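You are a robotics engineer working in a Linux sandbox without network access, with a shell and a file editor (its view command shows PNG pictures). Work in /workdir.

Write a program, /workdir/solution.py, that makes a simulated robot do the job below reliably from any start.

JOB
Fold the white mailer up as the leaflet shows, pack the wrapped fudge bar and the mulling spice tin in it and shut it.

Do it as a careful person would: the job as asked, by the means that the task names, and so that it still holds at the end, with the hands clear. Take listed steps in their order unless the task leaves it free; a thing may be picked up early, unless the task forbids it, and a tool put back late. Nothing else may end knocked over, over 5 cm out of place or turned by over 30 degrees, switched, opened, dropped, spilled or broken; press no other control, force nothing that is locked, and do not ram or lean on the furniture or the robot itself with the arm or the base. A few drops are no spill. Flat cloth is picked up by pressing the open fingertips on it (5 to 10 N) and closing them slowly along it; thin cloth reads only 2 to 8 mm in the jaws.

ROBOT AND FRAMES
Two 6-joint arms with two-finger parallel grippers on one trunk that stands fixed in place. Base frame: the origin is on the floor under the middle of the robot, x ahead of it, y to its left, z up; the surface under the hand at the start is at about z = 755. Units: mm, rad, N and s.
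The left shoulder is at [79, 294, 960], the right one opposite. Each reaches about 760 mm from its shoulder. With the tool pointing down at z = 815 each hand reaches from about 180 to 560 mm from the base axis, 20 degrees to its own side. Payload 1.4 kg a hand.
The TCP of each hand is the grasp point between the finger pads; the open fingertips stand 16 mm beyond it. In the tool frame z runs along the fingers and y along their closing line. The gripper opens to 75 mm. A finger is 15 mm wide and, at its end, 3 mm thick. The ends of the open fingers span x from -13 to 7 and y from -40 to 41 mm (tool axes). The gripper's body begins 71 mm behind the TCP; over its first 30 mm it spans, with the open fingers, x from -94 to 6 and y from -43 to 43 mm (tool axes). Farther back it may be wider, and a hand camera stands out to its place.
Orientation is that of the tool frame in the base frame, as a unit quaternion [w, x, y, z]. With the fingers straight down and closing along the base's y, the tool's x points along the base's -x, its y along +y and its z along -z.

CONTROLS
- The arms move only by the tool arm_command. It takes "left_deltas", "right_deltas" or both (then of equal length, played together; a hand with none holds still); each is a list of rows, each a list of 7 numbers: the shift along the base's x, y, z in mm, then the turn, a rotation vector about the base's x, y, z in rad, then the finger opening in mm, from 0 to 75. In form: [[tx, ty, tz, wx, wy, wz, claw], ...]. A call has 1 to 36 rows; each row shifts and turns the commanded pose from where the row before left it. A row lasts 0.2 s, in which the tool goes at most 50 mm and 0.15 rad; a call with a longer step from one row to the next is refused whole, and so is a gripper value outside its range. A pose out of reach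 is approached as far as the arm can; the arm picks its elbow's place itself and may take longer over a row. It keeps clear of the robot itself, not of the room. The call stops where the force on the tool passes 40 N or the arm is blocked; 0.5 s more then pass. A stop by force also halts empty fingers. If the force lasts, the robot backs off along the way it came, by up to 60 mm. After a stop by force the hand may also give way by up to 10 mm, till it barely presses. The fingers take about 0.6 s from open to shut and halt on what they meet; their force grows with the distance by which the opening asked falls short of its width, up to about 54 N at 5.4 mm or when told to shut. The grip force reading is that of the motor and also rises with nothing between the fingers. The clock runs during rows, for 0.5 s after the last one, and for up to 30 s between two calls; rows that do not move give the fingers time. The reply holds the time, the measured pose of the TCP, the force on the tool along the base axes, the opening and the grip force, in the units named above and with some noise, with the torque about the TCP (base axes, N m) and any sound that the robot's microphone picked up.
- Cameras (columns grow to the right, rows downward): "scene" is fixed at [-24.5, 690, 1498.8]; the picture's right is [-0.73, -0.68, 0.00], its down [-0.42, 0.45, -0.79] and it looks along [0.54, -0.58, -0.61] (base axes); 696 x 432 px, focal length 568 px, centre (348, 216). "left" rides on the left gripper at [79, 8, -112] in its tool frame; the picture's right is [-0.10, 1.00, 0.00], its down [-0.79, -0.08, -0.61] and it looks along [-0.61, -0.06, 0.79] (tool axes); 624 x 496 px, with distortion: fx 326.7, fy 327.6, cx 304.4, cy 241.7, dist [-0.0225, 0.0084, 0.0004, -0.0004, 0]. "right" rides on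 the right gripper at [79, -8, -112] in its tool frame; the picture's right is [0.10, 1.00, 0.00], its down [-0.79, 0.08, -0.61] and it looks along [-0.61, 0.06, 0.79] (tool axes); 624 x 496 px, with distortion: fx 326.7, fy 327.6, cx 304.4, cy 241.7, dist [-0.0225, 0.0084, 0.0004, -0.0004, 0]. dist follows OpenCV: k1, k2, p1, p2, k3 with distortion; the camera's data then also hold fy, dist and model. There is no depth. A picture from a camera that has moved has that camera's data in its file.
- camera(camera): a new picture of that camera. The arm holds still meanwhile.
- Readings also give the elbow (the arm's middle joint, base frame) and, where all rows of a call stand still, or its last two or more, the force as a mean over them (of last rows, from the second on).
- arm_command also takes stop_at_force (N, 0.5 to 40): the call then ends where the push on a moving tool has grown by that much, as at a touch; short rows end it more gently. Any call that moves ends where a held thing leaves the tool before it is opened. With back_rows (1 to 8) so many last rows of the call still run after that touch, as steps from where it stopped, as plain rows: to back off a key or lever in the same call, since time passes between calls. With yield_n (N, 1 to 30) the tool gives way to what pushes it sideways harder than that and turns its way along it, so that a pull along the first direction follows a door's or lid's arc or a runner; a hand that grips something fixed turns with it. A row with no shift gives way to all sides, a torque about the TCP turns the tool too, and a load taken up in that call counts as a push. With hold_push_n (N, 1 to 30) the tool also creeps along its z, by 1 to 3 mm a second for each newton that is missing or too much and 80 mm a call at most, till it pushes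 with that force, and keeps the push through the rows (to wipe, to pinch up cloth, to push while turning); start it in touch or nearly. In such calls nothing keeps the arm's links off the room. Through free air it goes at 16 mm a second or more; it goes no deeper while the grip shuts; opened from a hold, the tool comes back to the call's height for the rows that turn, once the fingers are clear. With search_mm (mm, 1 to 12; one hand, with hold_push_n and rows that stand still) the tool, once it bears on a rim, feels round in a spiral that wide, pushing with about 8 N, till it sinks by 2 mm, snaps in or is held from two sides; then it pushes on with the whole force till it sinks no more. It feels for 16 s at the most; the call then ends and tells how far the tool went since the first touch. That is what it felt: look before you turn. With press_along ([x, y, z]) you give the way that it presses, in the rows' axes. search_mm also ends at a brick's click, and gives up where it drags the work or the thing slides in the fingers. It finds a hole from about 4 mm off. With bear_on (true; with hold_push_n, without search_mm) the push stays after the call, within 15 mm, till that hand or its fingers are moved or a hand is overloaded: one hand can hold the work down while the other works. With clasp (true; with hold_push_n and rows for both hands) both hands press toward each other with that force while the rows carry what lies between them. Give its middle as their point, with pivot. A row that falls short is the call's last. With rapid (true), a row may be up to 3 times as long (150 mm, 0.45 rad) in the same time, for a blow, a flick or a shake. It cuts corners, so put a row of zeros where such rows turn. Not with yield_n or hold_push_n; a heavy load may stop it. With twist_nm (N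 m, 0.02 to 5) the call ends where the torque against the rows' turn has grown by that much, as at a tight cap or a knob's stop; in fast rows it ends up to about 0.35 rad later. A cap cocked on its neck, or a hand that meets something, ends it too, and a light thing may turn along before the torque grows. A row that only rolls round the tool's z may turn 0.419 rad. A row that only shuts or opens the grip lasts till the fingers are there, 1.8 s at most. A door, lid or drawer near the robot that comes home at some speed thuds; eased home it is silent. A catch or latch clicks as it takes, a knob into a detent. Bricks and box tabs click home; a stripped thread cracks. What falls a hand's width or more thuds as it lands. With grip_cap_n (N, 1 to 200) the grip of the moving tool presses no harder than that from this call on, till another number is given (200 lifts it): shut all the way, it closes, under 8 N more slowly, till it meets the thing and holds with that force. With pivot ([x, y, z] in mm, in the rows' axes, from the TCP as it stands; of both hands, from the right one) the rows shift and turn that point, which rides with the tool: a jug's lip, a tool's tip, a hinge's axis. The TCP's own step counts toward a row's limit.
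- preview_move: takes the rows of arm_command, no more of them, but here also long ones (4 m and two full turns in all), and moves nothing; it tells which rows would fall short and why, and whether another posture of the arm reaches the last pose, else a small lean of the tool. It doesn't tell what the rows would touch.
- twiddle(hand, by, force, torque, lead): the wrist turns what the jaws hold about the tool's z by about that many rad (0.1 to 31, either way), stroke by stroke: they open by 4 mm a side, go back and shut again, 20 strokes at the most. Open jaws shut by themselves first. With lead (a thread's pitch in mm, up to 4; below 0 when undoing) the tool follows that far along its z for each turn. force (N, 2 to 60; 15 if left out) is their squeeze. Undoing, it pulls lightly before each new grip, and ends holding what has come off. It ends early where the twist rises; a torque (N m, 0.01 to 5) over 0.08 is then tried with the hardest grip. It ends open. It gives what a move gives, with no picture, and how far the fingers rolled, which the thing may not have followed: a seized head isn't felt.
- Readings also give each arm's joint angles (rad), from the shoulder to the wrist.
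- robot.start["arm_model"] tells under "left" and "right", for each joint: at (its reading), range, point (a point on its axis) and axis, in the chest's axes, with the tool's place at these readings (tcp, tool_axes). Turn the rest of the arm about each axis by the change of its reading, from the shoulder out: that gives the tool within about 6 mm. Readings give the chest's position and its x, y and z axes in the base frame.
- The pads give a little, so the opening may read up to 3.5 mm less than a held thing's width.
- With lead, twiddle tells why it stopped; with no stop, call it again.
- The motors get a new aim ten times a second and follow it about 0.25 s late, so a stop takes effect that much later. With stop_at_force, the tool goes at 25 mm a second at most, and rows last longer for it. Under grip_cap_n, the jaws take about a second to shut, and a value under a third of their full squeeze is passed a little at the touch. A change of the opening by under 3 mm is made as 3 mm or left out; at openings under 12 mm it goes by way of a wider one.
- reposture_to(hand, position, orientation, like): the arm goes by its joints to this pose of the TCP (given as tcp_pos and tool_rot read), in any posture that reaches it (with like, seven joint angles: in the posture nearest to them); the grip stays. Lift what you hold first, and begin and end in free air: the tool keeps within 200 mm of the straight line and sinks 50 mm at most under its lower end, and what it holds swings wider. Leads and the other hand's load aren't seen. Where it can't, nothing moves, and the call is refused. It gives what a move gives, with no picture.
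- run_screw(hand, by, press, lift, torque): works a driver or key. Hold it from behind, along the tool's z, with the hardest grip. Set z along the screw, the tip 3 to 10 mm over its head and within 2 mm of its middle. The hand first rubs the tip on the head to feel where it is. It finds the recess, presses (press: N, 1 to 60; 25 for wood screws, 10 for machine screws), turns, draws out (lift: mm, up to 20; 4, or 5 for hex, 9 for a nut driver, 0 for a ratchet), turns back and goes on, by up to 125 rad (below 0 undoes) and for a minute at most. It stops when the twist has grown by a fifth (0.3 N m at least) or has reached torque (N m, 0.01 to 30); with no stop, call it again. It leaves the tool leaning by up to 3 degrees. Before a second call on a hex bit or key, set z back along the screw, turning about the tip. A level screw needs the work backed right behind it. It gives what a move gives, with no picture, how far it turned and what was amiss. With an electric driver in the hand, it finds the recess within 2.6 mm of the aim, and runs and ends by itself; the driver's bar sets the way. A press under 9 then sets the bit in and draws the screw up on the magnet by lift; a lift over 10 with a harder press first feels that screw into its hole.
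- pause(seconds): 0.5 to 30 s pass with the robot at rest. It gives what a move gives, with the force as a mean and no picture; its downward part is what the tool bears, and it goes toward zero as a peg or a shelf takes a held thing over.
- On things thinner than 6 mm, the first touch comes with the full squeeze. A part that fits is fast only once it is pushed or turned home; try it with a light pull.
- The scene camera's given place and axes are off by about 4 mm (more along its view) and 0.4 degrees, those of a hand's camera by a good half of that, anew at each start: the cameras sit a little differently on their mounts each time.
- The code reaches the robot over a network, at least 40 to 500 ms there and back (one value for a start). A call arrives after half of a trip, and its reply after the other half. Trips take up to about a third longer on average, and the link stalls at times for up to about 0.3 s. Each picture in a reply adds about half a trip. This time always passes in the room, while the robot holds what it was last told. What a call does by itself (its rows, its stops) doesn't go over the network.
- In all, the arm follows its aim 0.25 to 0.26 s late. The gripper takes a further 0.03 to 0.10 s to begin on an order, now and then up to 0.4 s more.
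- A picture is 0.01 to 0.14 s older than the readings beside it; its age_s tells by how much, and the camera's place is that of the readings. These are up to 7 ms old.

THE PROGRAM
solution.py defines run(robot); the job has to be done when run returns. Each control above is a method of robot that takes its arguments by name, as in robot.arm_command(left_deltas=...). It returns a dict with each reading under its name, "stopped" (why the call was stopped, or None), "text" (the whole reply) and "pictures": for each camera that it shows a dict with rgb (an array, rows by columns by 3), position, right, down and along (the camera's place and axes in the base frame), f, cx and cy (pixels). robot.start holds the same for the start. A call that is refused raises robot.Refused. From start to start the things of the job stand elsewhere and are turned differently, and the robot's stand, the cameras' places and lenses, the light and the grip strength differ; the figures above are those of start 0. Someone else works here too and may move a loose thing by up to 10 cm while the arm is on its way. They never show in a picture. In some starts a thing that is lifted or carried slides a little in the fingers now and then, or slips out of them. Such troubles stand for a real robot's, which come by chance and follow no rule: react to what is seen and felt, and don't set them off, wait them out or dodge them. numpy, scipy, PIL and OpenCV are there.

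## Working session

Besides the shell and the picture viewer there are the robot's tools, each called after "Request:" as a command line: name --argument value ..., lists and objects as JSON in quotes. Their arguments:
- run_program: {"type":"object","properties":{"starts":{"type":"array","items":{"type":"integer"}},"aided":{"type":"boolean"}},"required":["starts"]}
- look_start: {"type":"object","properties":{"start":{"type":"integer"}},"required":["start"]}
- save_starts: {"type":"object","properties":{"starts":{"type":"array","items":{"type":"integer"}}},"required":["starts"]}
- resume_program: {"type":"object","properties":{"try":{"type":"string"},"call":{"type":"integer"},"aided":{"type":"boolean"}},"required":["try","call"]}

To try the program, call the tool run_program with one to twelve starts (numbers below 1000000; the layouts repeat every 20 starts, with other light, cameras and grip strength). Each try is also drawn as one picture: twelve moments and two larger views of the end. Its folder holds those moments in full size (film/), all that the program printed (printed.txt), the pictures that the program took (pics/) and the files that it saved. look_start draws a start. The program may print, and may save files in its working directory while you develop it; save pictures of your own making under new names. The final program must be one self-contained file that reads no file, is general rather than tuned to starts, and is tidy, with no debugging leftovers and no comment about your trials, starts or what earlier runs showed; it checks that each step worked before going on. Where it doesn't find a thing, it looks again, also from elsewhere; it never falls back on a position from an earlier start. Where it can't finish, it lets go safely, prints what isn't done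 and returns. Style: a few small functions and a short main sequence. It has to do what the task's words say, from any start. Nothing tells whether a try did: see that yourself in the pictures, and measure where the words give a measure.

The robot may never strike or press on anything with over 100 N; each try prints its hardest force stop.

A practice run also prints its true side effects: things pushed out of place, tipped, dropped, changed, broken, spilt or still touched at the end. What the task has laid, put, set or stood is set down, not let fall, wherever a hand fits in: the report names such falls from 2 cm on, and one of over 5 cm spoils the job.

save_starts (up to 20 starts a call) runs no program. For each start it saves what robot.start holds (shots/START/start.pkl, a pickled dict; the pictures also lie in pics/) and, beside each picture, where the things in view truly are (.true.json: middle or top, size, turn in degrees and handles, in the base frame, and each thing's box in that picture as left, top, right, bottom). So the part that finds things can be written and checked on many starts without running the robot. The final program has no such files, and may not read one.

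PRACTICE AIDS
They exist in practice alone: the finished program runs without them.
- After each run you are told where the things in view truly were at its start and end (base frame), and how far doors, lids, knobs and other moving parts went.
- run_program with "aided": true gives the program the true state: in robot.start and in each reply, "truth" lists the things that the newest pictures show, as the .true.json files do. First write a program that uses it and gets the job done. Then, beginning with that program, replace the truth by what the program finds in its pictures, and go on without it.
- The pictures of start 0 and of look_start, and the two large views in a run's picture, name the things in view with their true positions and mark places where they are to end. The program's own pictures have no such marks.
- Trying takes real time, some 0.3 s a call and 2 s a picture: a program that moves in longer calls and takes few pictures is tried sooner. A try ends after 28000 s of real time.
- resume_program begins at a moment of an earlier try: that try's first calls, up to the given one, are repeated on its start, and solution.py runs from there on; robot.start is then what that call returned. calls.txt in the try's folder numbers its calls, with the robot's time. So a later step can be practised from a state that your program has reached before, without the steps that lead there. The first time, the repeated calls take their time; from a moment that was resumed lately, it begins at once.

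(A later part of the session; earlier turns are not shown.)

```bash
cd /workdir && cat src/c_steps.py
```

```text
# ---------------------------------------------------------------- holding the mailer

@contextmanager
def leaning(b, s, pose, force, grip):
    """Keep a hand pressed down on the mailer meanwhile."""
    b.go(s, At(shift(z=50) @ pose, grip=grip), shift(z=7) @ pose)
    b.go(s, pose, At(pose, down(force)), step=5)
    yield
    pose = b.aim(s)
    b.go(s, pose, shift(z=70) @ pose)
    park(b, s)


@contextmanager
def holding_floor(b, s):
    """Keep a hand pressed on the floor of the mailer, between its front and back walls."""
    pose = hand(s, (-5, 22, 3), -90, 35)
    above = shift(0, s * 40, 90) @ pose
    b.go(s, At(above, grip=20), shift(z=8) @ pose)
    b.go(s, *[At(shift(z=8) @ pose, grip=75)] * 3, pose, At(pose, down(20)), step=5)
    yield
    pose = b.aim(s)
    b.go(s, pose, *[At(shift(z=6) @ pose, grip=20)] * 4, above)
    park(b, s)


@contextmanager
def holding_front(b, s):
    """Grip the front wall, set it upright, bring the mailer to the work place by it and keep it down there."""
    def grip_at(angle):
        return panel_poses({'front': angle})['front'] @ rigid(ry(-90), (-96, s * 50, 1.5)) @ hand(s, (0, 0, 0), -90, 47)
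    pose = grip_at(b.angles['front'])
    b.go(s, At(withdrawn(pose, 70), grip=34), pose)
    b.grip(s, 0)
    require(b.arms[s].width > 0.7, 'the front wall is not between the fingers')
    b.mailer, b.angles['front'] = WORK_PLACE, 88
    b.go(s, grip_at(88), step=8)
    b.settle(s)
    b.go(s, At(grip_at(88), down(8)))
    yield
    pose = b.aim(s)
    b.go(s, pose, *[At(pose, grip=30)] * 4, withdrawn(pose, 70))
    park(b, s)


def drag(b, goal, loose={}):
    """Slide the blank to a place on the table, with both hands pressed on its side flaps."""
    poses = {s: hand(s, (-15, 170, 3), -90, 22) for s in SIDES}
    for _ in range(5):
        b.move({s: [At(shift(z=60) @ pose, grip=0)] for s, pose in poses.items()}, step=45)
        b.approach(LEFT, shift(z=60) @ poses[LEFT], loose)
        way = inv(b.mailer) @ goal
        if np.linalg.norm(way[:3, 3]) < 12 and abs(yaw_of(way)) < 4:
            return
        ends = {s: blend(np.eye(4), way, 1.35) @ pose for s, pose in poses.items()}
        pushes = {s: down(6) + 2.7 * unit((ends[s] - poses[s])[:3, 3]) for s in SIDES}
        b.move({s: [shift(z=7) @ pose] for s, pose in poses.items()})
        b.move({s: [pose, At(pose, down(6)), At(pose, pushes[s]), At(ends[s], pushes[s]), At(ends[s], down(3))]
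                for s, pose in poses.items()}, step=12)
        b.move({s: [end, shift(z=30) @ end] for s, end in ends.items()})
        b.mailer = goal
    raise Stuck('the mailer does not slide')


# ---------------------------------------------------------------- front and back walls

def spring(angle, rest):
    """The torque (N mm) with which the crease of the front or back wall resists."""
    return 6 * np.clip(angle - rest, 0, 0.3 * angle + 12)


def peel(b, name, crease, out, length, behind, yaw, pitch, force):
    """Bend a flat panel up a little: one fingertip leans behind its crease, the other hooks its edge, the hand tips."""
    out, width, loose = vec(*out, 0), length + behind, {name: (0, 45)}
    wide = min(75, width + 9)

    def at(angle, span, grip=None, force=0, lever=1, height=0):
        R = turn(angle * np.cross(out, (0, 0, 1)))
        middle = vec(*crease, CARD + height) - behind * out + R @ out * span / 2
        return At(rigid(R, middle) @ hand(LEFT, (0, 0, 0), yaw, pitch), down(force), grip, -lever * R @ out * span / 2)
    b.approach(LEFT, at(-4, wide, wide, height=40), loose)
    if b.angles[name] < 11:
        b.go(LEFT, at(-4, wide, height=8))
        b.settle(LEFT)
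        b.go(LEFT, at(-4, wide), at(-4, wide, force=4, lever=0), at(-4, wide, force=force, lever=0.4), step=4)
        b.go(LEFT, *[at(-4, width, length - 6, force, 0.4)] * 7, grip_cap_n=12)
        for angles in ((4, 12, 20), (29, 38)):
            b.go(LEFT, *[at(a, width - 1 - a / 10, force=force) for a in angles])
        b.wait(4)
        b.go(LEFT, at(30, width - 6, wide, 5), at(23, wide, force=1), at(19, wide, height=8), grip_cap_n=FREE_GRIP)
        b.go(LEFT, shift(*4 * out[:2], 40) @ b.aim(LEFT))
        b.approach(LEFT, at(-4, wide, height=45), loose)
    require(b.angles[name] >= 11, f'the {name} stays flat')


def from_side(x, y, z):
    """The left hand laid over to its side, so that its fingers can reach in under a panel."""
    return hand(LEFT, (x, y, z), roll=-52)


def raise_lid(b):
    """Get a fingertip under the lid, by way of its left wing, and swing it up so that the back wall stays half raised."""
    def under(angle, rest=0, y=None):
        radius, R = np.interp(angle, (10, 55, 85), (112, 105, 95)), ry(-angle)
        y = y or np.interp(angle, (10, 70), (82, 72))
        force = (spring(angle, rest) + 30 * R[0, 0]) / radius * R[:, 2] + (0, -1.5 * max(0, 1 - angle / 80), 0)
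        return At(from_side(*(R @ (radius, y, -2) + (54, 0, 4))), force)
    loose = {'back': (0, 70), 'left wing': (0, 45)}
    survey(b, LEFT, loose)
    if b.angles['back'] < 25:
        drag(b, shift(312, 30, TABLE))
        park(b, RIGHT)
        peel(b, 'left wing', (176, 77.3), (0, 1), 53.7, 12, 0, 20, 22)
        b.go(LEFT, At(hand(LEFT, (170, 150, 70), 0, 10, -25), grip=0))
        with leaning(b, RIGHT, hand(RIGHT, (-10, 30, 3), -80, 35), 15, 0):
            b.approach(LEFT, from_side(170, 160, 35), {'left wing': (10, 40)})
            b.go(LEFT, from_side(170, 142, 9))
            b.settle(LEFT)
            b.go(LEFT, from_side(170, 130, 5), At(from_side(168, 84, 5), (0, -2, 0)), step=6)
            b.go(LEFT, *[under(a) for a in range(5, 97, 7)], step=8)
            b.wait(2)
            b.go(LEFT, *[under(a, 50, 78) for a in range(85, 40, -10)], under(33, y=100).pose, under(33, y=180).pose, step=12)
            b.go(LEFT, hand(LEFT, (60, 220, 110), -45, 15, -25))
        b.angles['back'] = 35
        survey(b, LEFT, loose)
    require(b.angles['back'] >= 25, 'the lid stays flat')


def fold_front(b):
    """Push the front wall up and far enough over that it springs back to upright."""
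    def at(angle, rest, gap=0, lift=0):
        over, torque = np.interp(angle, (80, 100), (0, 1)), 0.75 * spring(angle, rest)
        edge = np.maximum(on_panel('front', (-116, -55, 0), {'front': angle})[0] + (-1 - gap, 0, lift - 12), (-999, -999, 3))
        face, normal = on_panel('front', (-104, -55, -2), {'front': angle})
        pose = rigid(ry(np.interp(angle, (20, 100), (-25, -10))), edge + over * (face - edge)) @ hand(LEFT, (0, 0, 0), -90, 28)
        return At(pose, (1 - over) * vec(min(5, torque / 62 / np.sin(np.radians(angle))), 0, 0) + over * normal * torque / 50, 0)
    loose = {'front': (0, 100), 'back': (20, 70)}
    survey(b, LEFT, loose)
    if b.angles['front'] < 11:
        drag(b, shift(x=12) @ WORK_PLACE, {'back': (20, 70)})
        park(b, RIGHT)
        peel(b, 'front', (-54, 50), (-1, 0), 62, 6, -90, 10, 18)
    rest = b.angles['front']
    if rest < 74:
        b.go(LEFT, at(rest, rest, 12, 60))
        with leaning(b, RIGHT, hand(RIGHT, (-10, 160, 3), -90, 38), 22, 75):
            b.go(LEFT, at(rest, rest, 12, 20))
            b.settle(LEFT)
            b.go(LEFT, at(rest, rest, 12), step=4)
            for angles in np.split(np.linspace(rest, 135, 16), 4):
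                b.go(LEFT, *[at(a, rest) for a in angles], step=6)
            b.go(LEFT, At(at(150, rest).pose, (3, 0, -12)))
            b.wait(10)
            b.go(LEFT, at(135, 85), at(120, 85), at(100, 85), at(85, 85, 5), at(75, 85, 10, 60), step=10)
            park(b, LEFT)
        b.angles.update({'front': 87, 'left front ear': -11, 'right front ear': -11})
        survey(b, LEFT, loose)
    require(b.angles['front'] >= 74, 'the front wall does not stand')


def fold_back(b):
    """Push the back wall over by the lid, far enough that it springs back to upright."""
    def at(angle, rest, y=70):
        radius, torque = np.interp(angle, (30, 90), (88, 80)), 0.75 * spring(angle, rest)
        point, normal = on_panel('lid', (54 + radius, y, -2.5), {'back': angle, 'lid': torque * (1 - 61 / radius) / 5.4})
        return At(from_side(*point), torque / radius * (normal - np.interp(angle, (70, 95), (0.35, 0)) * ry(90) @ normal))
    loose = {'front': (55, 100), 'back': (20, 100)}
    survey(b, LEFT, loose)
    rest = b.angles['back']
    if rest < 72:
        drag(b, shift(x=-3) @ WORK_PLACE)
        park(b, LEFT, RIGHT)
        with leaning(b, RIGHT, hand(RIGHT, (5, 192, 3), -90, 38), 22, 75):
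            b.go(LEFT, At(hand(LEFT, (60, 200, 100), -45, 15, -25), grip=0), from_side(122, 172, 22), from_side(122, 78, 22))
            b.go(LEFT, *[at(a, rest) for a in np.linspace(rest - 3, 132, 12)], step=12)
            b.go(LEFT, At(at(149, rest).pose, (-3, 0, -12)))
            b.wait(10)
            b.go(LEFT, *[at(a, 85) for a in (135, 120, 110, 100, 85, 68)], step=10)
            b.go(LEFT, at(68, 85, 190), hand(LEFT, (40, 230, 110), -45, 15, -25))
        b.angles.update({'back': 84, 'left back ear': -9, 'right back ear': -9})
        survey(b, LEFT, loose)
    require(b.angles['back'] >= 72, 'the back wall does not stand')


# ---------------------------------------------------------------- ears and side walls

WALLS = {'front': (55, 100), 'back': (55, 100)}
ENDS = {1: 'back', -1: 'front'}


def flatten_wing(b):
    """Twist the left wing, by which the lid was lifted, back out of the hand's way."""
    def at(angle, **others):
        wing = panel_poses({**b.angles, **others, 'left wing': angle})['left wing']
        return wing @ rigid(ry(90), (172, 103.3, 1.5)) @ hand(LEFT, (0, 0, 0), -90, 40)
    pose = at(b.angles['left wing'])
    b.go(LEFT, At(withdrawn(pose, 60), grip=40), pose)
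    b.grip(LEFT, 0, 20)
    b.go(LEFT, at(-14, back=88, lid=0), step=8)
    b.wait(3)
    pose = at(0, back=88, lid=0)
    b.go(LEFT, pose, *[At(pose, grip=40)] * 3, withdrawn(pose, 60), grip_cap_n=FREE_GRIP)
    b.angles['left wing'] = 0


def fold_ear(b, s, end):
    """Push an ear in with the shut fingers, far enough that it springs back to square."""
    name = part(s, ENDS[end] + ' ear')

    def at(angle, rest, gap=0):
        lever = np.interp(angle, (0, 45), (43, 34))
        point, normal = on_panel(name, (end * 80, s * (85.3 + lever), -gap), {**b.angles, name: angle})
        point += (end * np.interp(angle, (0, 60, 110, 160), (11 + 3 * end, 2, 0, -2.5)),
                  s * np.interp(angle, (0, 60, 120, 160), (0, 5, 5, 1)), 0)
        roll = np.interp(angle, (10, 60), (24, 18)) if end > 0 else -5
        pose = shift(*point) @ hand(s, (0, 0, 0), -90, np.interp(angle, (0, 60), (46, 43)), roll)
        return At(pose, normal * np.clip(1.4 * (angle - rest), 0, 25 + angle / 4) / lever)
    rest = b.angles[name]
    pose = at(rest, rest, 9).pose
    b.go(s, At(hand(s, (0, 200, 90), -90, 35), grip=0), shift(0, s * 50, 35) @ pose, shift(0, s * 35, 5) @ pose, pose)
    b.settle(s)
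    for angles in np.split(np.linspace(rest, 145 + 4 * end, 15), 3):
        b.go(s, *[at(a, rest) for a in angles], step=8)
    b.wait(8)
    b.go(s, *[at(a, 95) for a in (135, 120, 100, 80)], step=8)
    b.go(s, shift(0, s * 70, 25) @ b.aim(s))
    b.angles[name] = 89


def fold_ears(b, s):
    ears = {end: part(s, name + ' ear') for end, name in ENDS.items()}
    loose = {**WALLS, **{name: (-20, 120) for name in ears.values()}}
    survey(b, -s, WALLS)
    with holding_floor(b, -s):
        survey(b, s, {**loose, part(s, 'wing'): (-5, 40)})
        if s == LEFT and b.angles['left wing'] > 10:
            flatten_wing(b)
        for end, name in ears.items():
            if b.angles[name] < 78:
                survey(b, s, WALLS)
                fold_ear(b, s, end)
        park(b, s)
    survey(b, s, loose)
    require(all(b.angles[name] >= 78 for name in ears.values()), f'the {SIDES[s]} ears do not stay in')


def right_back_wall(b, s):
    """Draw the back wall upright by its ear."""
    name = part(s, 'back ear')

    def at(wall, ear):
        now, square = (panel_poses({'back': w, name: e})[name] for w, e in ((wall, ear), (90, 90)))
        return now @ inv(square) @ hand(s, (22, 85.3, 36), 0, 37)
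    pose = at(b.angles['back'], b.angles[name])
    b.go(s, hand(s, (-30, 130, 150), -40, 30), At(withdrawn(pose, 70), grip=34), pose)
    b.grip(s, 0, 20)
    b.go(s, at((b.angles['back'] + 91) / 2, 90), At(at(91, 90), down(2)), step=6)
    b.go(s, *[At(at(91, 90), grip=34)] * 4, withdrawn(at(91, 90), 70), hand(s, (-30, 130, 150), -40, 30), grip_cap_n=FREE_GRIP)
    b.angles['back'] = 87


def roll_side(b, s):
    """Lift a side flap and roll it over the ears. The other hand, on the front wall, tips the mailer to let a finger under."""
    def at(total):
        outer = min(90, total * np.interp(total, (0, 120), (0.8, 0.75)))
        angles = {part(s, 'outer'): outer, part(s, 'top'): (total - outer) / 2, part(s, 'inner'): (total - outer) / 2}
        lever, depth = np.interp(total, (60, 120, 180, 270), (48, 45, 42, 40)), np.interp(total, (0, 180, 240), (2.5, 2, 0))
        (x, y, z), normal = on_panel(part(s, 'inner'), (0, s * (155.6 + lever), -depth), angles)
        grip = np.interp(total, (140, 175, 200, 235, 270), (0, 58, 58, 44, 12))
        pose = hand(s, (x, s * y, max(z, 6)), 0, np.interp(total, (10, 70), (0, 30)), np.interp(total, (20, 100, 180), (-52, -38, 0)))
        return At(pose @ shift(y=s * grip / 2), normal * np.interp(total, (0, 30, 120, 200, 270), (0, 0.8, 1.5, 2.5, 0)), grip)
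    holder = b.aim(-s)
    b.go(s, At(hand(s, (0, 255, 70), roll=-52), grip=0), hand(s, (0, 245, 10), roll=-52))
    b.settle(s)
    b.go(-s, holder, about(vec(0, -s * 88, 0), rx(s * 9)) @ holder, step=6)
    b.go(s, hand(s, (0, 203, 8), roll=-52), at(15).pose, step=10)
    b.go(-s, holder, At(holder, down(8)), step=6)
    b.go(s, *[at(total) for total in np.linspace(25, 240, 23)], step=10)


def seat_tabs(b, s):
    """Squeeze the double wall shut while lifting it, then stroke it down till both its tabs have clicked home."""
    def at(z, y=85.3, force=0, grip=None):
        return At(hand(s, (0, y, z), 0, 30), down(force), grip)
    b.clicks = 0
    b.go(s, at(32, 82, grip=30), at(36, 84, grip=22), step=2)
    for squeeze in (4, 8, 3, 10):
        b.go(s, *[at(36, grip=15)] * 2, at(40), at(43, grip=8), step=2, grip_cap_n=FREE_GRIP)
        b.grip(s, 0, rows=2)
        b.go(s, *[at(40)] * 3, grip_cap_n=squeeze)
        b.go(s, at(26, force=4 + 1.5 * squeeze), step=2)
        if b.clicks >= 2:
            break
    b.go(s, *[at(28, grip=30)] * 4, at(100), hand(s, (-30, 130, 150), -40, 30), grip_cap_n=FREE_GRIP)


def lock_side(b, s):
    survey(b, -s, WALLS)
    with holding_front(b, -s):
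        survey(b, s, WALLS)
        if b.angles['back'] < 80:
            right_back_wall(b, s)
            survey(b, s, WALLS)
        roll_side(b, s)
        seat_tabs(b, s)
        park(b, s)
    require(b.clicks >= 2, f'the {SIDES[s]} tabs have not clicked')
    b.angles.update({'front': 90, 'back': 90, part(s, 'front ear'): 90, part(s, 'back ear'): 90,
                     part(s, 'outer'): 90, part(s, 'top'): 80, part(s, 'inner'): 99})


# ---------------------------------------------------------------- packing

GRASP = hand(LEFT, (-2, 0, 1), 0, 30)


def level(pose):
    return rigid(rz(yaw_of(pose)), pose[:3, 3])


def look_inside(b, item):
    s = item.side
    view = b.approach(s, At(hand(s, (-20, 70, 130), -90, 15), grip=75))
    return spot(view, item, b.mailer @ shift(z=CARD), 60)


def look_on_table(b, item, x, y):
    s = item.side
    b.go(s, At(inv(b.mailer) @ hand(s, (x, y, TABLE + 180), pitch=10), grip=0), step=45)
    return spot(b.look(s), item, shift(x + 60, s * y, TABLE), 230)


def find(b, item):
    """The item's pose in the room. Look near where it was last seen first, then from the other places."""
    places = [(450, 330), (350, 330), (280, 260), (440, 440)]
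    if item in b.last_seen:
        places.sort(key=lambda place: distance(shift(place[0] + 40, item.side * place[1], TABLE), b.last_seen[item]))
    for place in places:
        pose = look_on_table(b, item, *place)
        if pose is not None:
            b.last_seen[item] = pose
            return pose
    raise Stuck(f'the {item.name} is not in sight')


def easier_way_round(b, s, pose):
    """Of the two ways to take an item at a pose in the room, the one that leaves the arm's joints more play."""
    arm = b.arms[s]

    def play(pose):
        q = arm.q
        try:
            for f in np.linspace(0.2, 1, 5):
                q = arm.joints_for(blend(arm.tool(arm.q) @ TIP, pose @ GRASP, f), q)
        except Stuck:
            return -1
        return np.min([q - arm.limits[:, 0], arm.limits[:, 1] - q])
    return max(pose, pose @ rigid(rz(180)), key=play)


def pick(b, item, pose):
    """Home in on the item, which was seen at a pose in the room, and grip it softly. Gives its pose in the mailer's frame."""
    s, width = item.side, item.size[1]
    pose, height = inv(b.mailer) @ easier_way_round(b, s, level(pose)), 70
    for _ in range(6):
        b.go(s, At(shift(-0.3 * height * pose[0, 0], -0.3 * height * pose[1, 0], height) @ pose @ GRASP, grip=75))
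        b.settle(s)
        seen = spot(b.look(s), item, b.mailer @ pose, 50)
        require(seen is not None, f'the {item.name} is not where it was seen')
        seen = inv(b.mailer) @ level(seen)
        seen = min(seen, seen @ rigid(rz(180)), key=lambda turned: abs(yaw_of(inv(pose) @ turned)))
        steady, pose = distance(seen, pose) < 8 and abs(yaw_of(inv(pose) @ seen)) < 8, seen
        if steady and height < 70:
            break
        height = 28 if steady else 70
    b.go(s, pose @ GRASP, At(pose @ GRASP, down(2)), step=8)
    b.go(s, *[At(pose @ GRASP, down(1), width + 8)] * 2)
    b.grip(s, 0, 5, rows=6)
    require(holds(b, item), f'the {item.name} is not between the fingers')
    return pose


def holds(b, item):
    return abs(b.arms[item.side].width - item.size[1]) < 5


def set_down(b, item, tips):
    """Lower the item till it rests, with the fingertips at that pose, let go of it and lift the hand."""
    s = item.side
    b.go(s, shift(z=5) @ tips, At(tips, down(2)), step=6)
    b.go(s, *[At(tips, grip=item.size[1] + 7)] * 4, grip_cap_n=FREE_GRIP)
    b.go(s, shift(z=25) @ tips, shift(z=100) @ tips @ shift(x=15), step=12)


def clear_work_place(b, item):
    """If the item lies where the mailer and the hands will need room, move it outward, just above the table."""
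    s, pose = item.side, find(b, item)
    x, y = pose[:2, 3]
    corners = apply(pose, [(i * item.size[0] / 2, j * item.size[1] / 2, 0) for i in SIDES for j in SIDES])
    if np.any((corners[:, 0] < 490) & (s * corners[:, 1] < 285)):
        pose = pick(b, item, pose)
        goal = shift(*b.mailer[:3, :3].T @ (0, s * 360 - y, 0)) @ pose
        b.go(s, shift(z=10) @ pose @ GRASP, shift(z=10) @ goal @ GRASP, step=15)
        kept = holds(b, item)
        set_down(b, item, goal @ GRASP)
        require(kept, f'the {item.name} has slipped')
        b.last_seen[item] = b.mailer @ goal
    park(b, s)


def hold_on_item(b, item, view):
    """The fingertips' pose in the frame of the item that they carry, as the picture shows it."""
    require(holds(b, item), f'the {item.name} has slipped')
    tips = b.mailer @ b.tips(item.side)
    seen = spot(view, item, tips @ inv(GRASP), 25, vec(3, 3, 5, 2, 10, 3))
    if seen is None:
        return GRASP
    return min(inv(seen) @ tips, rigid(rz(180)) @ inv(seen) @ tips, key=lambda hold: np.linalg.norm(turn_of(hold @ inv(GRASP))))


def pack(b, item):
    s, goal = item.side, shift(3, item.side * 30, CARD)
    survey(b, s)
    pose = pick(b, item, find(b, item))
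    beside = shift(-25, s * 240, 95) @ GRASP
    b.go(s, shift(z=20) @ pose @ GRASP, shift(x=-25, z=70) @ pose @ GRASP, beside, shift(x=-25, z=90) @ goal @ GRASP, step=25)
    hold = hold_on_item(b, item, b.approach(s, shift(z=75) @ goal @ GRASP))
    b.go(s, shift(z=40) @ goal @ hold, step=10)
    b.settle(s)
    set_down(b, item, goal @ hold)
    park(b, s)
    pose = look_inside(b, item)
    park(b, s)
    require(pose is not None and distance(inv(b.mailer) @ pose, goal) < 12, f'the {item.name} does not lie in the mailer')


# ---------------------------------------------------------------- shutting the lid

def fold_flap(b):
    """The right hand holds the lid while the left pushes the tuck flap over, as hard as it takes."""
    def at(angle, force=0, gap=0):
        depth = gap + np.interp(angle, (30, 90), (4, 0))
        point, normal = on_panel('flap', (266, 38, -depth), {'back': 89, 'flap': angle})
        return At(hand(LEFT, point, -90, 58), force * normal, 0)
    loose = {'lid': (-12, 20), 'flap': (-25, 100)}
    survey(b, LEFT, loose)
    if b.angles['flap'] < 62:
        lid = panel_poses({'back': 89})['lid'] @ rigid(ry(90), (150, -62, 1.5)) @ hand(RIGHT, (0, 0, 0), -90, 72)
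        angles, force = np.linspace(b.angles['flap'], 125, 25), 1
        start = at(angles[0], gap=14)
        b.move({s: [hand(s, (20, 230, 160), -90, 55)] for s in SIDES})
        b.move({RIGHT: [At(withdrawn(lid, 110), grip=34), lid], LEFT: [shift(0, 90, 10) @ start.pose, start]})
        b.settle(LEFT)
        b.grip(RIGHT, 0)
        for stretch in np.split(angles[1:], 8):
            path = [at(a, force + more) for a, more in zip(stretch, (0.3, 0.55, 0.8))]
            b.move({LEFT: path, RIGHT: [At(lid, -p.force * (0.7, 1, 0)) for p in path]}, step=8)
            force = np.clip(force + 0.8 + b.trail(LEFT) @ unit(path[-1].force) / 5, 1, 9)
        b.wait(3)
        b.move({LEFT: [at(105, 0.6 * force), at(85, 0.2 * force), at(62)], RIGHT: [lid]}, step=8)
        b.move({LEFT: [shift(0, 130, 15) @ b.aim(LEFT)], RIGHT: [At(lid, grip=34)] * 4 + [withdrawn(lid, 110)]})
        park(b, LEFT, RIGHT)
        b.angles['flap'] = 72
        survey(b, LEFT, loose)
    require(b.angles['flap'] >= 62, 'the tuck flap does not stay bent')


def fold_wing(b, s):
    """Push a wing in, then pinch it flat against the lid, so that it springs back to square."""
    name = part(s, 'wing')

    def at(angle, rest, gap=0):
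        angles = {'back': 89, 'lid': np.interp(angle - rest, (0, 25, 50, 90), (0, 4, 4, 0)), name: angle}
        point, normal = on_panel(name, (157, s * 114.3, -gap - np.interp(angle, (40, 90), (4, 0))), angles)
        grip = np.interp(angle, (35, 65), (0, 1)) * (np.interp(angle, (120, 150), (66, 58)) - point[0])
        pose = shift(*point) @ hand(s, (0, 0, 0), -90, 75, np.interp(angle, (20, 70), (-8, 0))) @ shift(y=s * grip / 2)
        return At(pose, normal * np.interp(angle - rest, (0, 30, 110, 140), (0, 1.6, 2.5, 0)), np.clip(grip, 0, 75))
    loose = {'lid': (-12, 20), name: (-10, 115)}
    survey(b, -s)
    with holding_front(b, -s):
        survey(b, s, loose)
        rest = b.angles[name]
        start = at(rest, rest, 12)
        b.go(s, hand(s, (20, 220, 140), -90, 55), shift(y=s * 60) @ start.pose, start)
        b.settle(s)
        for angles in np.split(np.linspace(rest, 158, 15), 3):
            b.go(s, *[at(a, rest) for a in angles], step=8)
        b.wait(6)
        b.go(s, *[at(a, 93) for a in (140, 120, 100, 85)], step=8)
        b.go(s, shift(y=s * 80) @ b.aim(s))
        park(b, s)
    b.angles[name] = 92
    survey(b, s, loose)
    require(b.angles[name] >= 85, f'the {name} does not stay in')


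def astride(front, rear):
    """The left hand's pose and opening that put its fingertips on two points."""
    across = rear - front
    return hand(LEFT, (front + rear) / 2, -90, 25, np.degrees(np.arctan2(across[2], across[0]))), np.linalg.norm(across)


def push_lid(lid, force, grip, slope=0, lever=69, gap=0):
    """The rear fingertip on the back of the lid."""
    point, normal = on_panel('lid', (115 + lever, 0, -gap), {'back': 89.5, 'lid': lid})
    return At(astride(point - ry(-slope) @ (grip, 0, 0), point)[0], force * normal, grip)


def pinch_lid(lid, flap, rest, gap=0):
    """One fingertip on the lid and one on its flap, with the force that keeps both bent."""
    angles = {'back': 89.5, 'lid': lid, 'flap': flap}
    (front, on_flap), (rear, on_lid) = on_panel('flap', (251, 0, -gap), angles), on_panel('lid', (184, 0, 0), angles)
    flap_force = 3.8 * (flap - rest) / 31
    lid_force = max(0.2, (np.interp(lid, (50, 62), (110, 170)) - flap_force * (31 + 105 * np.cos(np.radians(flap)))) / 69)
    pose, grip = astride(front, rear)
    return At(pose, lid_force * on_lid + flap_force * on_flap, grip)


def tuck_flap(b):
    """With the lid half down, bend the flap under and steer it in behind the front wall."""
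    rest, extra = b.angles['flap'], np.zeros(3)
    for stretch in (((47, rest, 14), (47, rest, 9), (47, rest, 4), (47, rest + 10, 0), (47, 90, 0)),
                    ((47, 97, 0), (47, 104, 0)), ((47, 110, 0), (47, 116, 0)), ((49, 116, 0), (51, 116, 0)),
                    ((55, 116, 0), (59, 116, 0)), ((63, 116, 0), (67, 116, 0)), ((68, 116, 0),)):
        path = [pinch_lid(lid, flap, rest, gap) for lid, flap, gap in stretch]
        b.go(LEFT, *[at._replace(force=at.force + extra) for at in path], step=6)
        extra = np.clip(extra + b.trail(LEFT) * (0.2, 0, 0.3), -4, 4)
    return path[-1].grip


def shut_lid(b):
    rim = hand(RIGHT, (0, 85.5, 64), -90, 50)
    survey(b, LEFT, {'lid': (-12, 20), 'flap': (50, 100)})
    b.go(RIGHT, At(shift(0, -60, 50) @ rim, grip=64))
    b.approach(RIGHT, shift(0, -20, 30) @ rim)
    b.settle(RIGHT)
    with leaning(b, RIGHT, rim, 10, 64):
        start = push_lid(0, 0, 74, lever=89, gap=6)
        b.sight(LEFT, {})
        b.go(LEFT, At(shift(0, 110, 70) @ start.pose, grip=74), shift(z=55) @ start.pose)
        b.settle(LEFT)
        b.go(LEFT, start, *[push_lid(lid, force, 74, lever=89) for lid, force in ((0, 0), (10, 1.6), (25, 2.4))], step=6)
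        b.go(LEFT, push_lid(35, 2.2, 74, -3, 89), push_lid(42, 2, 74, -8, 79), push_lid(49, 2, 74, -9), step=6)
        grip = tuck_flap(b)
        b.go(LEFT, *[push_lid(lid, force, grip + 3.1 * k, slope) for k, (lid, force, slope) in enumerate(
            ((70, 4, 26), (72, 4, 18), (74, 4, 11), (77, 4, 5), (80, 4, 0), (85, 5, -2), (91, 8, -4)))], step=6)
        b.wait(5)
        b.go(LEFT, b.aim(LEFT), shift(z=50) @ b.aim(LEFT))
        park(b, LEFT)
    b.angles.update(lid=90, flap=89)
    survey(b, LEFT, {'lid': (30, 92), 'flap': (50, 120)})
    require(b.angles['lid'] > 84, 'the lid does not stay shut')


# ---------------------------------------------------------------- the job

STEPS = (('find the mailer', find_mailer),
         ('find the fudge bar', partial(clear_work_place, item=FUDGE)),
         ('find the spice tin', partial(clear_work_place, item=TIN)),
         ('raise the lid', raise_lid),
         ('fold the front wall up', fold_front),
         ('fold the back wall up', fold_back),
         ('fold the left ears in', partial(fold_ears, s=LEFT)),
         ('fold the right ears in', partial(fold_ears, s=RIGHT)),
         ('lock the left side wall', partial(lock_side, s=LEFT)),
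         ('lock the right side wall', partial(lock_side, s=RIGHT)),
         ('pack the fudge bar', partial(pack, item=FUDGE)),
         ('pack the spice tin', partial(pack, item=TIN)),
         ('fold the tuck flap', fold_flap),
         ('fold the left wing', partial(fold_wing, s=LEFT)),
         ('fold the right wing', partial(fold_wing, s=RIGHT)),
         ('shut the lid', shut_lid))


def attempt(b, step, tries=4):
    """Do a step, which checks its own result. After a failure let go and begin it anew."""
    for _ in range(tries):
        try:
            step(b)
            return True
        except (Stuck, b.robot.Refused) as trouble:
            print('Trouble:', trouble)
            let_go(b)
    return False


def run(robot):
    b = Bench(robot)
    for k, (_, step) in enumerate(STEPS):
        if not attempt(b, step):
            print('Not done:', '; '.join(what for what, _ in STEPS[k:]))
            return
    print('The mailer is folded, packed and shut.')
```

```bash
cd /workdir && cat mk.sh build.sh o.sh && cat devrun.py && ls && ls tmp && cat tmp/data.py tmp/e6.py tmp/calls.py
```

```text
#!/bin/bash
# mk.sh "kwargs": dev solution.py round the current sol.py
cd /workdir; ./build.sh; printf "import sys\nsys.path.insert(0,'/workdir')\nimport devrun\ndef run(robot): devrun.main(robot,$1)\n" > solution.py
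#!/bin/bash
cd /workdir; cat src/a_base.py src/b_bench.py src/c_steps.py > sol.py; python3 -c "import sol"
#!/bin/bash
# o.sh run start from_step [to_step]
sed -n "/STEP $3 /,/STEP $((${4:-99}+1)) /p" /workdir/runs/$(printf %03d $1)_start$2/out.txt | grep -v '^END' | sed -E 's/; the commanded pose.*//; s/heard: //' | cut -c1-${W:-150}
"""Development wrapper round sol.py: logs estimates against the truth, keeps pictures and checkpoints."""
import sys,pickle,glob,copy,traceback,inspect,time
sys.path.insert(0,'/workdir')
import numpy as np, sol
from sheet import folder
from dev import things,angles_of,ab,brief
np.set_printoptions(precision=0,suppress=True,linewidth=200)
def where():
    f=inspect.currentframe()
    while f:
        if f.f_code.co_filename.endswith('sol.py') and f.f_code.co_name not in('go','move','play','grip','approach','park','survey','look','sight','settle','wait'): return f'{f.f_code.co_name}:{f.f_lineno}'
        f=f.f_back
def state(b): return copy.deepcopy({k:v for k,v in b.__dict__.items() if k!='robot'})
class Spy:
    def __init__(s,robot,n=0): s._r=robot; s.start=robot.start; s.Refused=robot.Refused; s.n=n; s.log=[]; s.calls=[]; s.last=robot.start; s.truth=robot.start.get('truth'); s.bench=None
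    def __getattr__(s,name):
        def f(**kw):
            r=getattr(s._r,name)(**kw); s.n+=1; w=where()
            if r.get('truth'): s.truth=r['truth']
            if name=='camera':
                p=r['pictures'][kw['camera']]
                s.log.append(dict(tag=f'{s.n} {w}',cam=kw['camera'],pic=p,truth=r.get('truth'),state=state(s.bench)))
            else:
                s.last=r; s.calls.append(dict(n=s.n,at=w,kw=kw,reply={k:v for k,v in r.items() if k not in('pictures',)}))
                if r.get('stopped'): print('  STOP',s.n,w,r['stopped'][:90])
                for l in r['text'].split('\n'):
                    if any(k in l.lower() for k in('heard','short','reach')): print('  TEXT',s.n,w,l[-100:])
            return r
        return f
FIT=[]; CHEAT=[]
def true_place(t):
    m=[x for x in things(t) if x['name']=='white mailer']
    return sol.rigid(sol.rz(m[0]['yaw']+90),(*m[0]['centre'][:2],sol.TABLE)) if m else None
def cheat(b,s,loose,sight):
    """True angles; the place from the picture, begun at the true one plus the last offset."""
    view=b.look(s); t=b.robot.truth; b.angles={**b.angles,**angles_of(t)}; P=true_place(t); look=b.look; arm=b.arms[s]; bias=arm.bias
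    first=not hasattr(b,'off')
    if P is not None and not first: b.mailer=b.off@P
    G=b.mailer; b.look=lambda s: view
    sp=sol.search_place; sol.search_place=lambda view,camera,angles,span: sp(view,camera,angles,16)
    try:
        sight(b,s,{})
        if not first and (sol.distance(b.mailer,G)>11 or abs(sol.yaw_of(sol.inv(G)@b.mailer))>4): FIT.append('FAR'); b.mailer=G; arm.bias=bias
        elif P is not None: b.off=sol.shift(*(b.mailer-P)[:3,3])
    except sol.Stuck: FIT.append('NONE')
    finally: del b.look; sol.search_place=sp
    return view
def hook():
    fit,sight,spot,hear,cal=sol.fit_mailer,sol.Bench.sight,sol.spot,sol.Bench.hear,sol.calibrate
    def fit2(*a,**k): r=fit(*a,**k); FIT.append(f'{r[2]}/{r[3]}'); return r
    def sight2(b,s,loose,*a,**k):
        del FIT[:]; old=b.mailer
        try: return cheat(b,s,loose,sight) if CHEAT else sight(b,s,loose,*a,**k)
        finally:
            t=b.robot.truth; A=angles_of(t); m=[x for x in things(t) if x['name']=='white mailer']; L=b.robot.log[-1]; L.update(loose=loose,after=state(b))
            d=sol.inv(old)@b.mailer
            e=f"err{b.mailer[0,3]-m[0]['centre'][0]:.0f},{b.mailer[1,3]-m[0]['centre'][1]:.0f},{sol.yaw_of(b.mailer)-m[0]['yaw']-90:.0f}" if m else ''
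            off=[k for k in sol.PANELS if k in loose or (k in A and abs(A[k]-b.angles[k])>12)]
            print(f" #{len(b.robot.log)-1} {b.robot.n} {where()} {'LR'[s<0]} {' '.join(FIT)} M{b.mailer[0,3]:.0f},{b.mailer[1,3]:.0f},{sol.yaw_of(b.mailer):.0f} d{d[0,3]:.0f},{d[1,3]:.0f} {e} h{b.arms[s].bias[2]:.0f}",*[f"{ab(k)}{'=' if k in loose else '!'}{b.angles[k]:.0f}"+(f'/{A[k]:.0f}' if k in A else '') for k in off])
    def spot2(view,item,*a,**k):
        r=spot(view,item,*a,**k); b=B[0]; T=[x for x in things(b.robot.truth) if item.name in x['name']]; b.robot.log[-1].update(spot=(item.name,a,r,view.pose))
        print(f" #{len(b.robot.log)-1} {b.robot.n} {where()} {item.name}",None if r is None else f'{r[:3,3]} y{sol.yaw_of(r):.0f}','true',*[f"{np.array(x['centre'])} y{x['yaw']} t{x.get('tilt')}" for x in T]); return r
    def hear2(b,r):
        hear(b,r); c=b.robot.calls[-1]; c.update(tips={s:b.tips(s) for s in sol.SIDES},aim={s:b.aim(s) for s in sol.SIDES},push={s:b.arms[s].push for s in sol.SIDES})
    def cal2(b,s): r=cal(b,s); print(' calib',*FIT,f'rms {r:.2f}',np.degrees([a.offsets for a in b.arms.values()]).round(1).tolist(),*[a.bias for a in b.arms.values()],b.mailer[:2,3]); return r
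    sol.fit_mailer,sol.Bench.sight,sol.spot,sol.Bench.hear,sol.calibrate=fit2,sight2,spot2,hear2,cal2
B=[]
def film(names,rows,cams):
    """Cut the moves of these functions into short calls, with a picture after each."""
    play=sol.Bench.play
    def play2(b,aims,**o):
        w=where()
        if w.split(':')[0] not in names or getattr(b,'_in',0): return play(b,aims,**o)
        n=len(next(iter(aims.values()))); k=-(-n//rows); cuts=np.linspace(0,n,k+1).round().astype(int)
        for i,j in zip(cuts,cuts[1:]):
            b._in=1
            try: play(b,{s:a[i:j] for s,a in aims.items()},**o)
            finally: b._in=0
            for c in cams: b.robot.camera(camera=sol.SIDES[{'own':1,'other':-1}[c]*list(aims)[0]] if c in('own','other') else c)
            print(f"   ~{len(b.robot.log)-len(cams)} {w}",*[f"{'LR'[s<0]}{b.aim(s)[:3,3]} tr{b.trail(s)} w{b.arms[s].width:.0f}/{b.arms[s].grip:.0f}" for s in aims],'|',' '.join(x for x in brief(b.robot.truth).split() if not SHOW or any(x.startswith(p) for p in SHOW)))
    sol.Bench.play=play2
SHOW=[]
def main(robot,resume=None,until=99,tries=None,snap=(),rows=6,cams=('scene',),show='',cheating=False):
    """resume: (run, step number)"""
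    out=sys.stdout; sys.stdout=open('out.txt','w',buffering=1); hook(); film(snap,rows,cams); SHOW[:]=show.split(); CHEAT[:]=[1]*cheating; first=0; t0=time.time()
    if resume:
        n,st=pickle.load(open(folder(resume[0])+f'/ck_{resume[1]}.pkl','rb')); first=resume[1]
        b=sol.Bench.__new__(sol.Bench); b.__dict__.update(st); b.robot=spy=Spy(robot,n)
    else: spy=Spy(robot); b=sol.Bench(spy)
    spy.bench=b; B.append(b); res='all done'
    try:
        for k,(what,step) in list(enumerate(sol.STEPS))[first:until+1]:
            pickle.dump((spy.n,state(b)),open(f'ck_{k}.pkl','wb')); print(f"STEP {k} {what} call {spy.n} t{spy.last['time_s']:.0f} real{time.time()-t0:.0f}")
            if not sol.attempt(b,step,**({'tries':tries} if tries else {})): res=f'FAILED {k} {what}'; break
        else: pickle.dump((spy.n,state(b)),open(f'ck_{k+1}.pkl','wb'))
    except Exception: traceback.print_exc(file=sys.stdout); res='CRASH'
    print('END',res,spy.n,brief(spy.truth)); pickle.dump(spy.log,open('log.pkl','wb')); pickle.dump(spy.calls,open('calls.pkl','wb')); sys.stdout=out; print(res)
__pycache__
build.sh
chk.py
core.py
dev.py
devrun.py
exp_common.py
fake.py
last.sh
mk.sh
o.sh
pics
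plan.py
runs
sheet.py
shots
sol.py
solution.py
src
src_063
start0
sub.py
tmp
vis.py
S.pkl
V.pkl
a.png
b.png
calls.py
crop.py
data.py
e1
e1.py
e2
e2.py
e3.py
e4.py
e5.py
e6.py
ears.py
geo.py
j.py
j2.py
lag.py
lag2.py
lay.py
lay2.py
m0.png
m1.png
mont.py
mosaic.png
off.py
ov.py
peel.py
poses3.pkl
reach.py
rect.py
swept.py
t.py
t2.py
t_cal.py
t_cal2.py
t_cal3.py
t_cal4.py
t_item.py
t_m2.py
t_mount.py
t_sight.py
t_start.py
v1.py
v2.py
from off import *
from sheet import folder
import glob,os
def dataset(runs):
    out=[]
    for run in runs:
        f=folder(run)
        if not os.path.exists(f+'/ck_1.pkl'): continue
        cal=pickle.load(open(f+'/ck_1.pkl','rb'))[1]; log=load(run)
        off=(cal['mailer']-true_mailer(log[0]['truth']))[:3,3]; dyaw=yaw_of(cal['mailer'])-yaw_of(true_mailer(log[0]['truth']))
        steps=[(int(l.split()[1]),int(l.split(' call ')[1].split()[0])) for l in open(f+'/out.txt') if l.startswith('STEP')]
        for i,L in enumerate(log):
            if 'after' not in L: continue
            try: M=true_mailer(L['truth'])
            except KeyError: continue
            n=int(L['tag'].split()[0])
            out.append(dict(run=run,i=i,L=L,s=CAM[L['cam']],M=rigid(rz(yaw_of(M)+dyaw),M[:3,3]+off),A={**L['after']['angles'],**angles_of(L['truth'])},cal=cal,step=max(k for k,c in steps if c<n),tag=L['tag'].split()[1].split(':')[0]))
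    return out
def setup(d,true=True):
    b=bench(d['L'])
    for s in SIDES: b.arms[s].bias=d['cal']['arms'][s].bias.copy()
    if true: b.mailer,b.angles=d['M'],dict(d['A'])
    return b
RUNS=['63_0','63_1','63_3','63_5','63_8']
from data import *
from dev import ab
from multiprocessing import Pool
import time
cv2.setNumThreads(1)
def one(d):
    b=setup(d); s=d['s']; v=b.look(s); c0=inv(b.mailer)@v.pose
    c,*_=fit_mailer(v,search_place(v,c0,b.angles,8)[1],b.angles,{},vec(4,4,3,1,1,2),(10,5,3)); ref=(c@inv(b.arms[s].mount)@TIP)[:3,3]
    b=setup(d,False); FIT=[]; fit=sol.fit_mailer
    def f2(*a): r=fit(*a); FIT.append(round(r[2]/max(1,r[3]),2)); return r
    sol.fit_mailer=f2; t0=time.time(); loose=d['L']['loose']; pre=dict(b.angles)
    try: b.sight(s,loose)
    except Stuck: FIT.append('FAIL')
    sol.fit_mailer=fit
    e=b.tips(s)[:3,3]-ref; da={k:b.angles[k]-d['A'][k] for k in loose}
    txt=f"{d['run']} {d['i']} s{d['step']} {d['tag']} {'LR'[s<0]} {FIT} e{e.round().astype(int)} "+' '.join(f"{ab(k)}{'=' if k in loose else '!'}{b.angles[k]:.0f}/{d['A'][k]:.0f}" for k in PANELS if abs(b.angles[k]-d['A'][k])>(2.5 if k in loose else 5))
    return txt,e,da,FIT,time.time()-t0
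if __name__=='__main__':
    runs=eval(sys.argv[2]) if len(sys.argv)>2 else RUNS
    D=[d for d in dataset(runs) if eval(sys.argv[1])]; R=Pool(2).map(one,D,4); G={}
    for txt,e,da,F,t in R:
        if np.abs(e).max()>2.5 or max([0,*map(abs,da.values())])>4 or len(F)>1: print(txt)
        for k,x in da.items(): G.setdefault(k.replace('left ','').replace('right ',''),[]).append(x)
    print(len(R),'time',np.mean([r[4] for r in R]).round(1),'agree pct',np.percentile([r[3][0] for r in R],[0,5,25,50]),'pos rms',np.sqrt(np.mean([r[1]**2 for r in R],0)).round(1))
    print({k:f'{np.median(x):.1f}±{np.std(x):.1f}' for k,x in G.items()})
import sys; sys.path.insert(0,'/workdir')
import sheet,numpy as np,sol
from dev import *
np.set_printoptions(precision=0,suppress=True,linewidth=200)
show=sys.argv[2].split() if len(sys.argv)>2 else []
for run,lo,hi in eval(sys.argv[1]):
    print(run)
    for c in sheet.load(run,'calls'):
        if lo<=c['n']<=hi:
            r=c['reply']; o=[]
            for s,h in sol.SIDES.items():
                if h+'_deltas' in c['kw']: o.append(f"{h[0].upper()}{c['tips'][s][:3,3]} tr{(c['aim'][s]-c['tips'][s])[:3,3]} w{r[h+'_width']:.1f}/{c['kw'][h+'_deltas'][-1][-1]:.0f} F{r[h+'_finger_force']:.0f}")
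            if o: print(c['n'],c['at'].split(':')[0][:9]+':'+c['at'].split(':')[1],*o,*[x for x in brief(r.get('truth')).split() if x.split('=')[0] in show or x[0] in 'My' and 'M' in show],'CLICK'*r['text'].count('click'),'STOP' if r['stopped'] else '')
```

```bash
cd /workdir && cat sub.py fake.py && grep -h STEP runs/063_start{8,3,1,5}/out.txt | awk '{print $2,$(NF-2),$NF}' | tr '\n' ';' && ./o.sh 63 8 14 && ./o.sh 63 1 14
```

```text
def sub(f,a,b,n=1):
    f={'a':'src/a_base.py','b':'src/b_bench.py','c':'src/c_steps.py'}.get(f,f); f='/workdir/'+f
    t=open(f).read(); assert t.count(a)==n,(f,a,t.count(a)); open(f,'w').write(t.replace(a,b))
def between(f,a,b,new):
    """Replace from the start of a up to (not including) b."""
    f={'a':'src/a_base.py','b':'src/b_bench.py','c':'src/c_steps.py'}.get(f,f); f='/workdir/'+f
    t=open(f).read(); assert t.count(a)==1,(a,t.count(a)); i=t.index(a); j=t.index(b,i+1) if b else len(t); open(f,'w').write(t[:i]+new+t[j:])
"""Kinematic dry run of sol.py: reach, joint margins, clearances (development only)."""
import sys,pickle,json,inspect; sys.path.insert(0,'/workdir')
import sol, plan
from sol import *
from dev import things
np.set_printoptions(precision=0,suppress=True,linewidth=200)
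class R:
    Refused=RuntimeError
    def __init__(s,n): s.start=pickle.load(open(f'/workdir/shots/{n}/start.pkl','rb'))
def where():
    f=[x for x in inspect.stack() if x.filename.endswith('sol.py') and x.function not in('go','move','play','grip','approach','park','survey')]
    return f'{f[0].function}:{f[0].lineno}' if f else '?'
class F(Bench):
    def play(b,aims,**o):
        w=where(); rec=[]
        for k in range(len(next(iter(aims.values())))):
            for s in aims:
                a=b.arms[s]; a.row(*aims[s][k]); a.q=a.wanted; a.width=max(a.grip,2 if a.grip==0 else 0)
                if w.split(':')[0] in('pick','pack','clear_work_place') and a.grip==0 and (o.get('grip_cap_n')==5 or b.held[s]): a.width=47; b.held[s]=True
                if a.grip>0: b.held[s]=False
            rec.append({s:(b.tips(s),b.arms[s].width,np.degrees(np.minimum(b.arms[s].loaded-b.arms[s].limits[:,0],b.arms[s].limits[:,1]-b.arms[s].loaded))) for s in SIDES})
        b.log.append((w,list(aims),rec,dict(b.angles),b.mailer))
        if w.startswith('seat'): b.clicks=2
        if w.startswith('drag') and o=={} and len(aims)==2: b.dragged=1
    def wait(b,t):
        if t==4: b.angles['left wing' if b.angles['back']<10 else 'front']=20
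    def settle(b,s): pass
    def look(b,c): return None
    def sight(b,s,loose):
        if b.angles['left front ear']>80 and b.angles['left outer']==0 and not b.relaxed: b.angles.update(front=72,back=66); b.relaxed=True
def dry(n,off=None):
    T={}
    for c in('scene','left','right'):
        for t in things(json.load(open(f'/workdir/shots/{n}/pics/000_{c}.true.json'))): T[t['name']]=t
    b=F(R(n)); b.log=[]; b.held={1:False,-1:False}; b.relaxed=False
    b.mailer=shift(*T['white mailer']['centre'][:2],TABLE)
    pos={it:rigid(rz(T[k]['yaw']),(*T[k]['centre'][:2],TABLE)) if k in T else rigid(rz(90),(580,-200,TABLE)) for it,k in((FUDGE,'wrapped fudge bar'),(TIN,'mulling spice tin'))}
    def spot(view,item,middle,span,spread=None):
        if spread is not None: return None
        if span==60: return b.mailer@shift(3,item.side*30,3)
        return b.last_seen.get(item,pos[item])
    sol.spot=spot; sol.calibrate=lambda *a:0
    M=b.mailer
    sol.search_place=lambda v,c,a,s:(100,inv(M)); 
    class V: pose=np.eye(4)
    b.look=lambda c:V
    def sb(b,s,pose,first): b.go(s,At(pose,grip=75),step=45)
    sol.sight_blank=sb
    for what,step in STEPS:
        try: step(b)
        except Stuck as e: print(n,'STUCK',what,e,[f'{x.function}:{x.lineno}' for x in inspect.trace() if x.filename.endswith('sol.py')][:2]); let_go(b)
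    return b
if __name__=='__main__':
    for n in map(int,sys.argv[2:]):
        b=dry(n); print('start',n,'calls',len(b.log),'rows',sum(len(l[2]) for l in b.log)); seen={}
        for w,ss,rec,A,M in b.log:
            for s in ss:
                m=np.min([r[s][2] for r in rec],0)
                if m.min()<5: seen[w,s]=min(seen.get((w,s),(99,)),(round(m.min()),f'J{m.argmin()+1}'))
        print('  limits',*[f'{w}{"LR"[s<0]} {j}:{m}' for (w,s),(m,j) in seen.items()],sep='; ')
        if sys.argv[1]=='c':
            for w,ss,rec,A,M in b.log:
                out={}
                for r in rec[::2]+rec[-1:]:
                    for s in ss:
                        txt=plan.clear(SIDES[s],r[s][0],r[s][1],{k.replace('floor','base'):v for k,v in A.items()},(SIDES[-s],r[-s][0],r[-s][1]),lim=8,mx=M[0,3])
                        for k,d in re.findall(r'(\S+/[^:]+):(-?\d+)',txt):
                            if not k.startswith('tip') and not('other' in k and int(d)>25) and not('robot' in k and int(d)>20): out['LR'[s<0]+' '+k]=min(int(d),out.get('LR'[s<0]+' '+k,99))
                if out: print('  ',w,out)
0 0 real0;1 31 real76;2 34 real85;3 53 real124;4 96 real236;5 141 real354;6 165 real451;7 205 real599;8 238 real725;9 268 real902;10 303 real1142;11 330 real1199;12 358 real1267;13 379 real1334;14 403 real1414;0 0 real0;1 30 real75;2 33 real88;3 36 real97;4 78 real223;5 123 real354;6 147 real446;7 185 real616;8 218 real755;9 254 real964;10 279 real1111;11 305 real1183;12 332 real1261;13 353 real1323;14 377 real1419;0 0 real0;1 29 real77;2 32 real88;3 35 real99;4 78 real232;5 123 real365;6 147 real464;7 187 real635;8 218 real777;9 249 real968;10 273 real1129;11 300 real1211;12 328 real1276;13 349 real1354;14 372 real1445;0 0 real0;1 34 real81;2 37 real92;3 40 real103;4 82 real226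;5 134 real371;6 158 real478;7 198 real651;8 231 real799;STEP 14 fold the right wing call 403 t740 real1414
 #64 405 fold_wing:1248 L 184/399 M387,10,0 d-1,-0 err-9,-1,-1 h-1
 #65 413 fold_wing:1250 R 220/308 M387,-7,0 d2,-7 err-9,-9,-1 h2 lid=-1/-1 RW=-0/-0
 #66 427 fold_wing:1262 R 194/324 M384,-10,-1 d-3,-3 err-8,-8,-0 h1 lid=1/1 RW=11/11
Trouble: the right wing does not stay in
 #67 431 fold_wing:1248 L 188/356 M383,-3,-3 d-1,8 err-9,-1,-2 h1
 #68 439 fold_wing:1250 R 171/249 M383,-7,1 d-2,-7 err-8,-8,-0 h4 lid=1/1 RW=11/11
 #69 453 fold_wing:1262 R 229/336 M380,-8,-1 d-2,-1 err-8,-8,0 h3 lid=1/1 RW=17/17
Trouble: the right wing does not stay in
STEP 14 fold the right wing call 372 t724 real1445
 #61 374 fold_wing:1248 L 216/385 M391,10,-1 d1,1 err7,7,0 h4
Trouble: the front wall is not between the fingers
 #62 382 fold_wing:1248 L 188/315 M411,-34,-3 d21,-44 err8,6,-0 h3
 #63 384 fold_wing:1248 L 220/383 M410,-35,-4 d-1,-1 err7,5,-1 h4
Trouble: the front wall is not between the fingers
```

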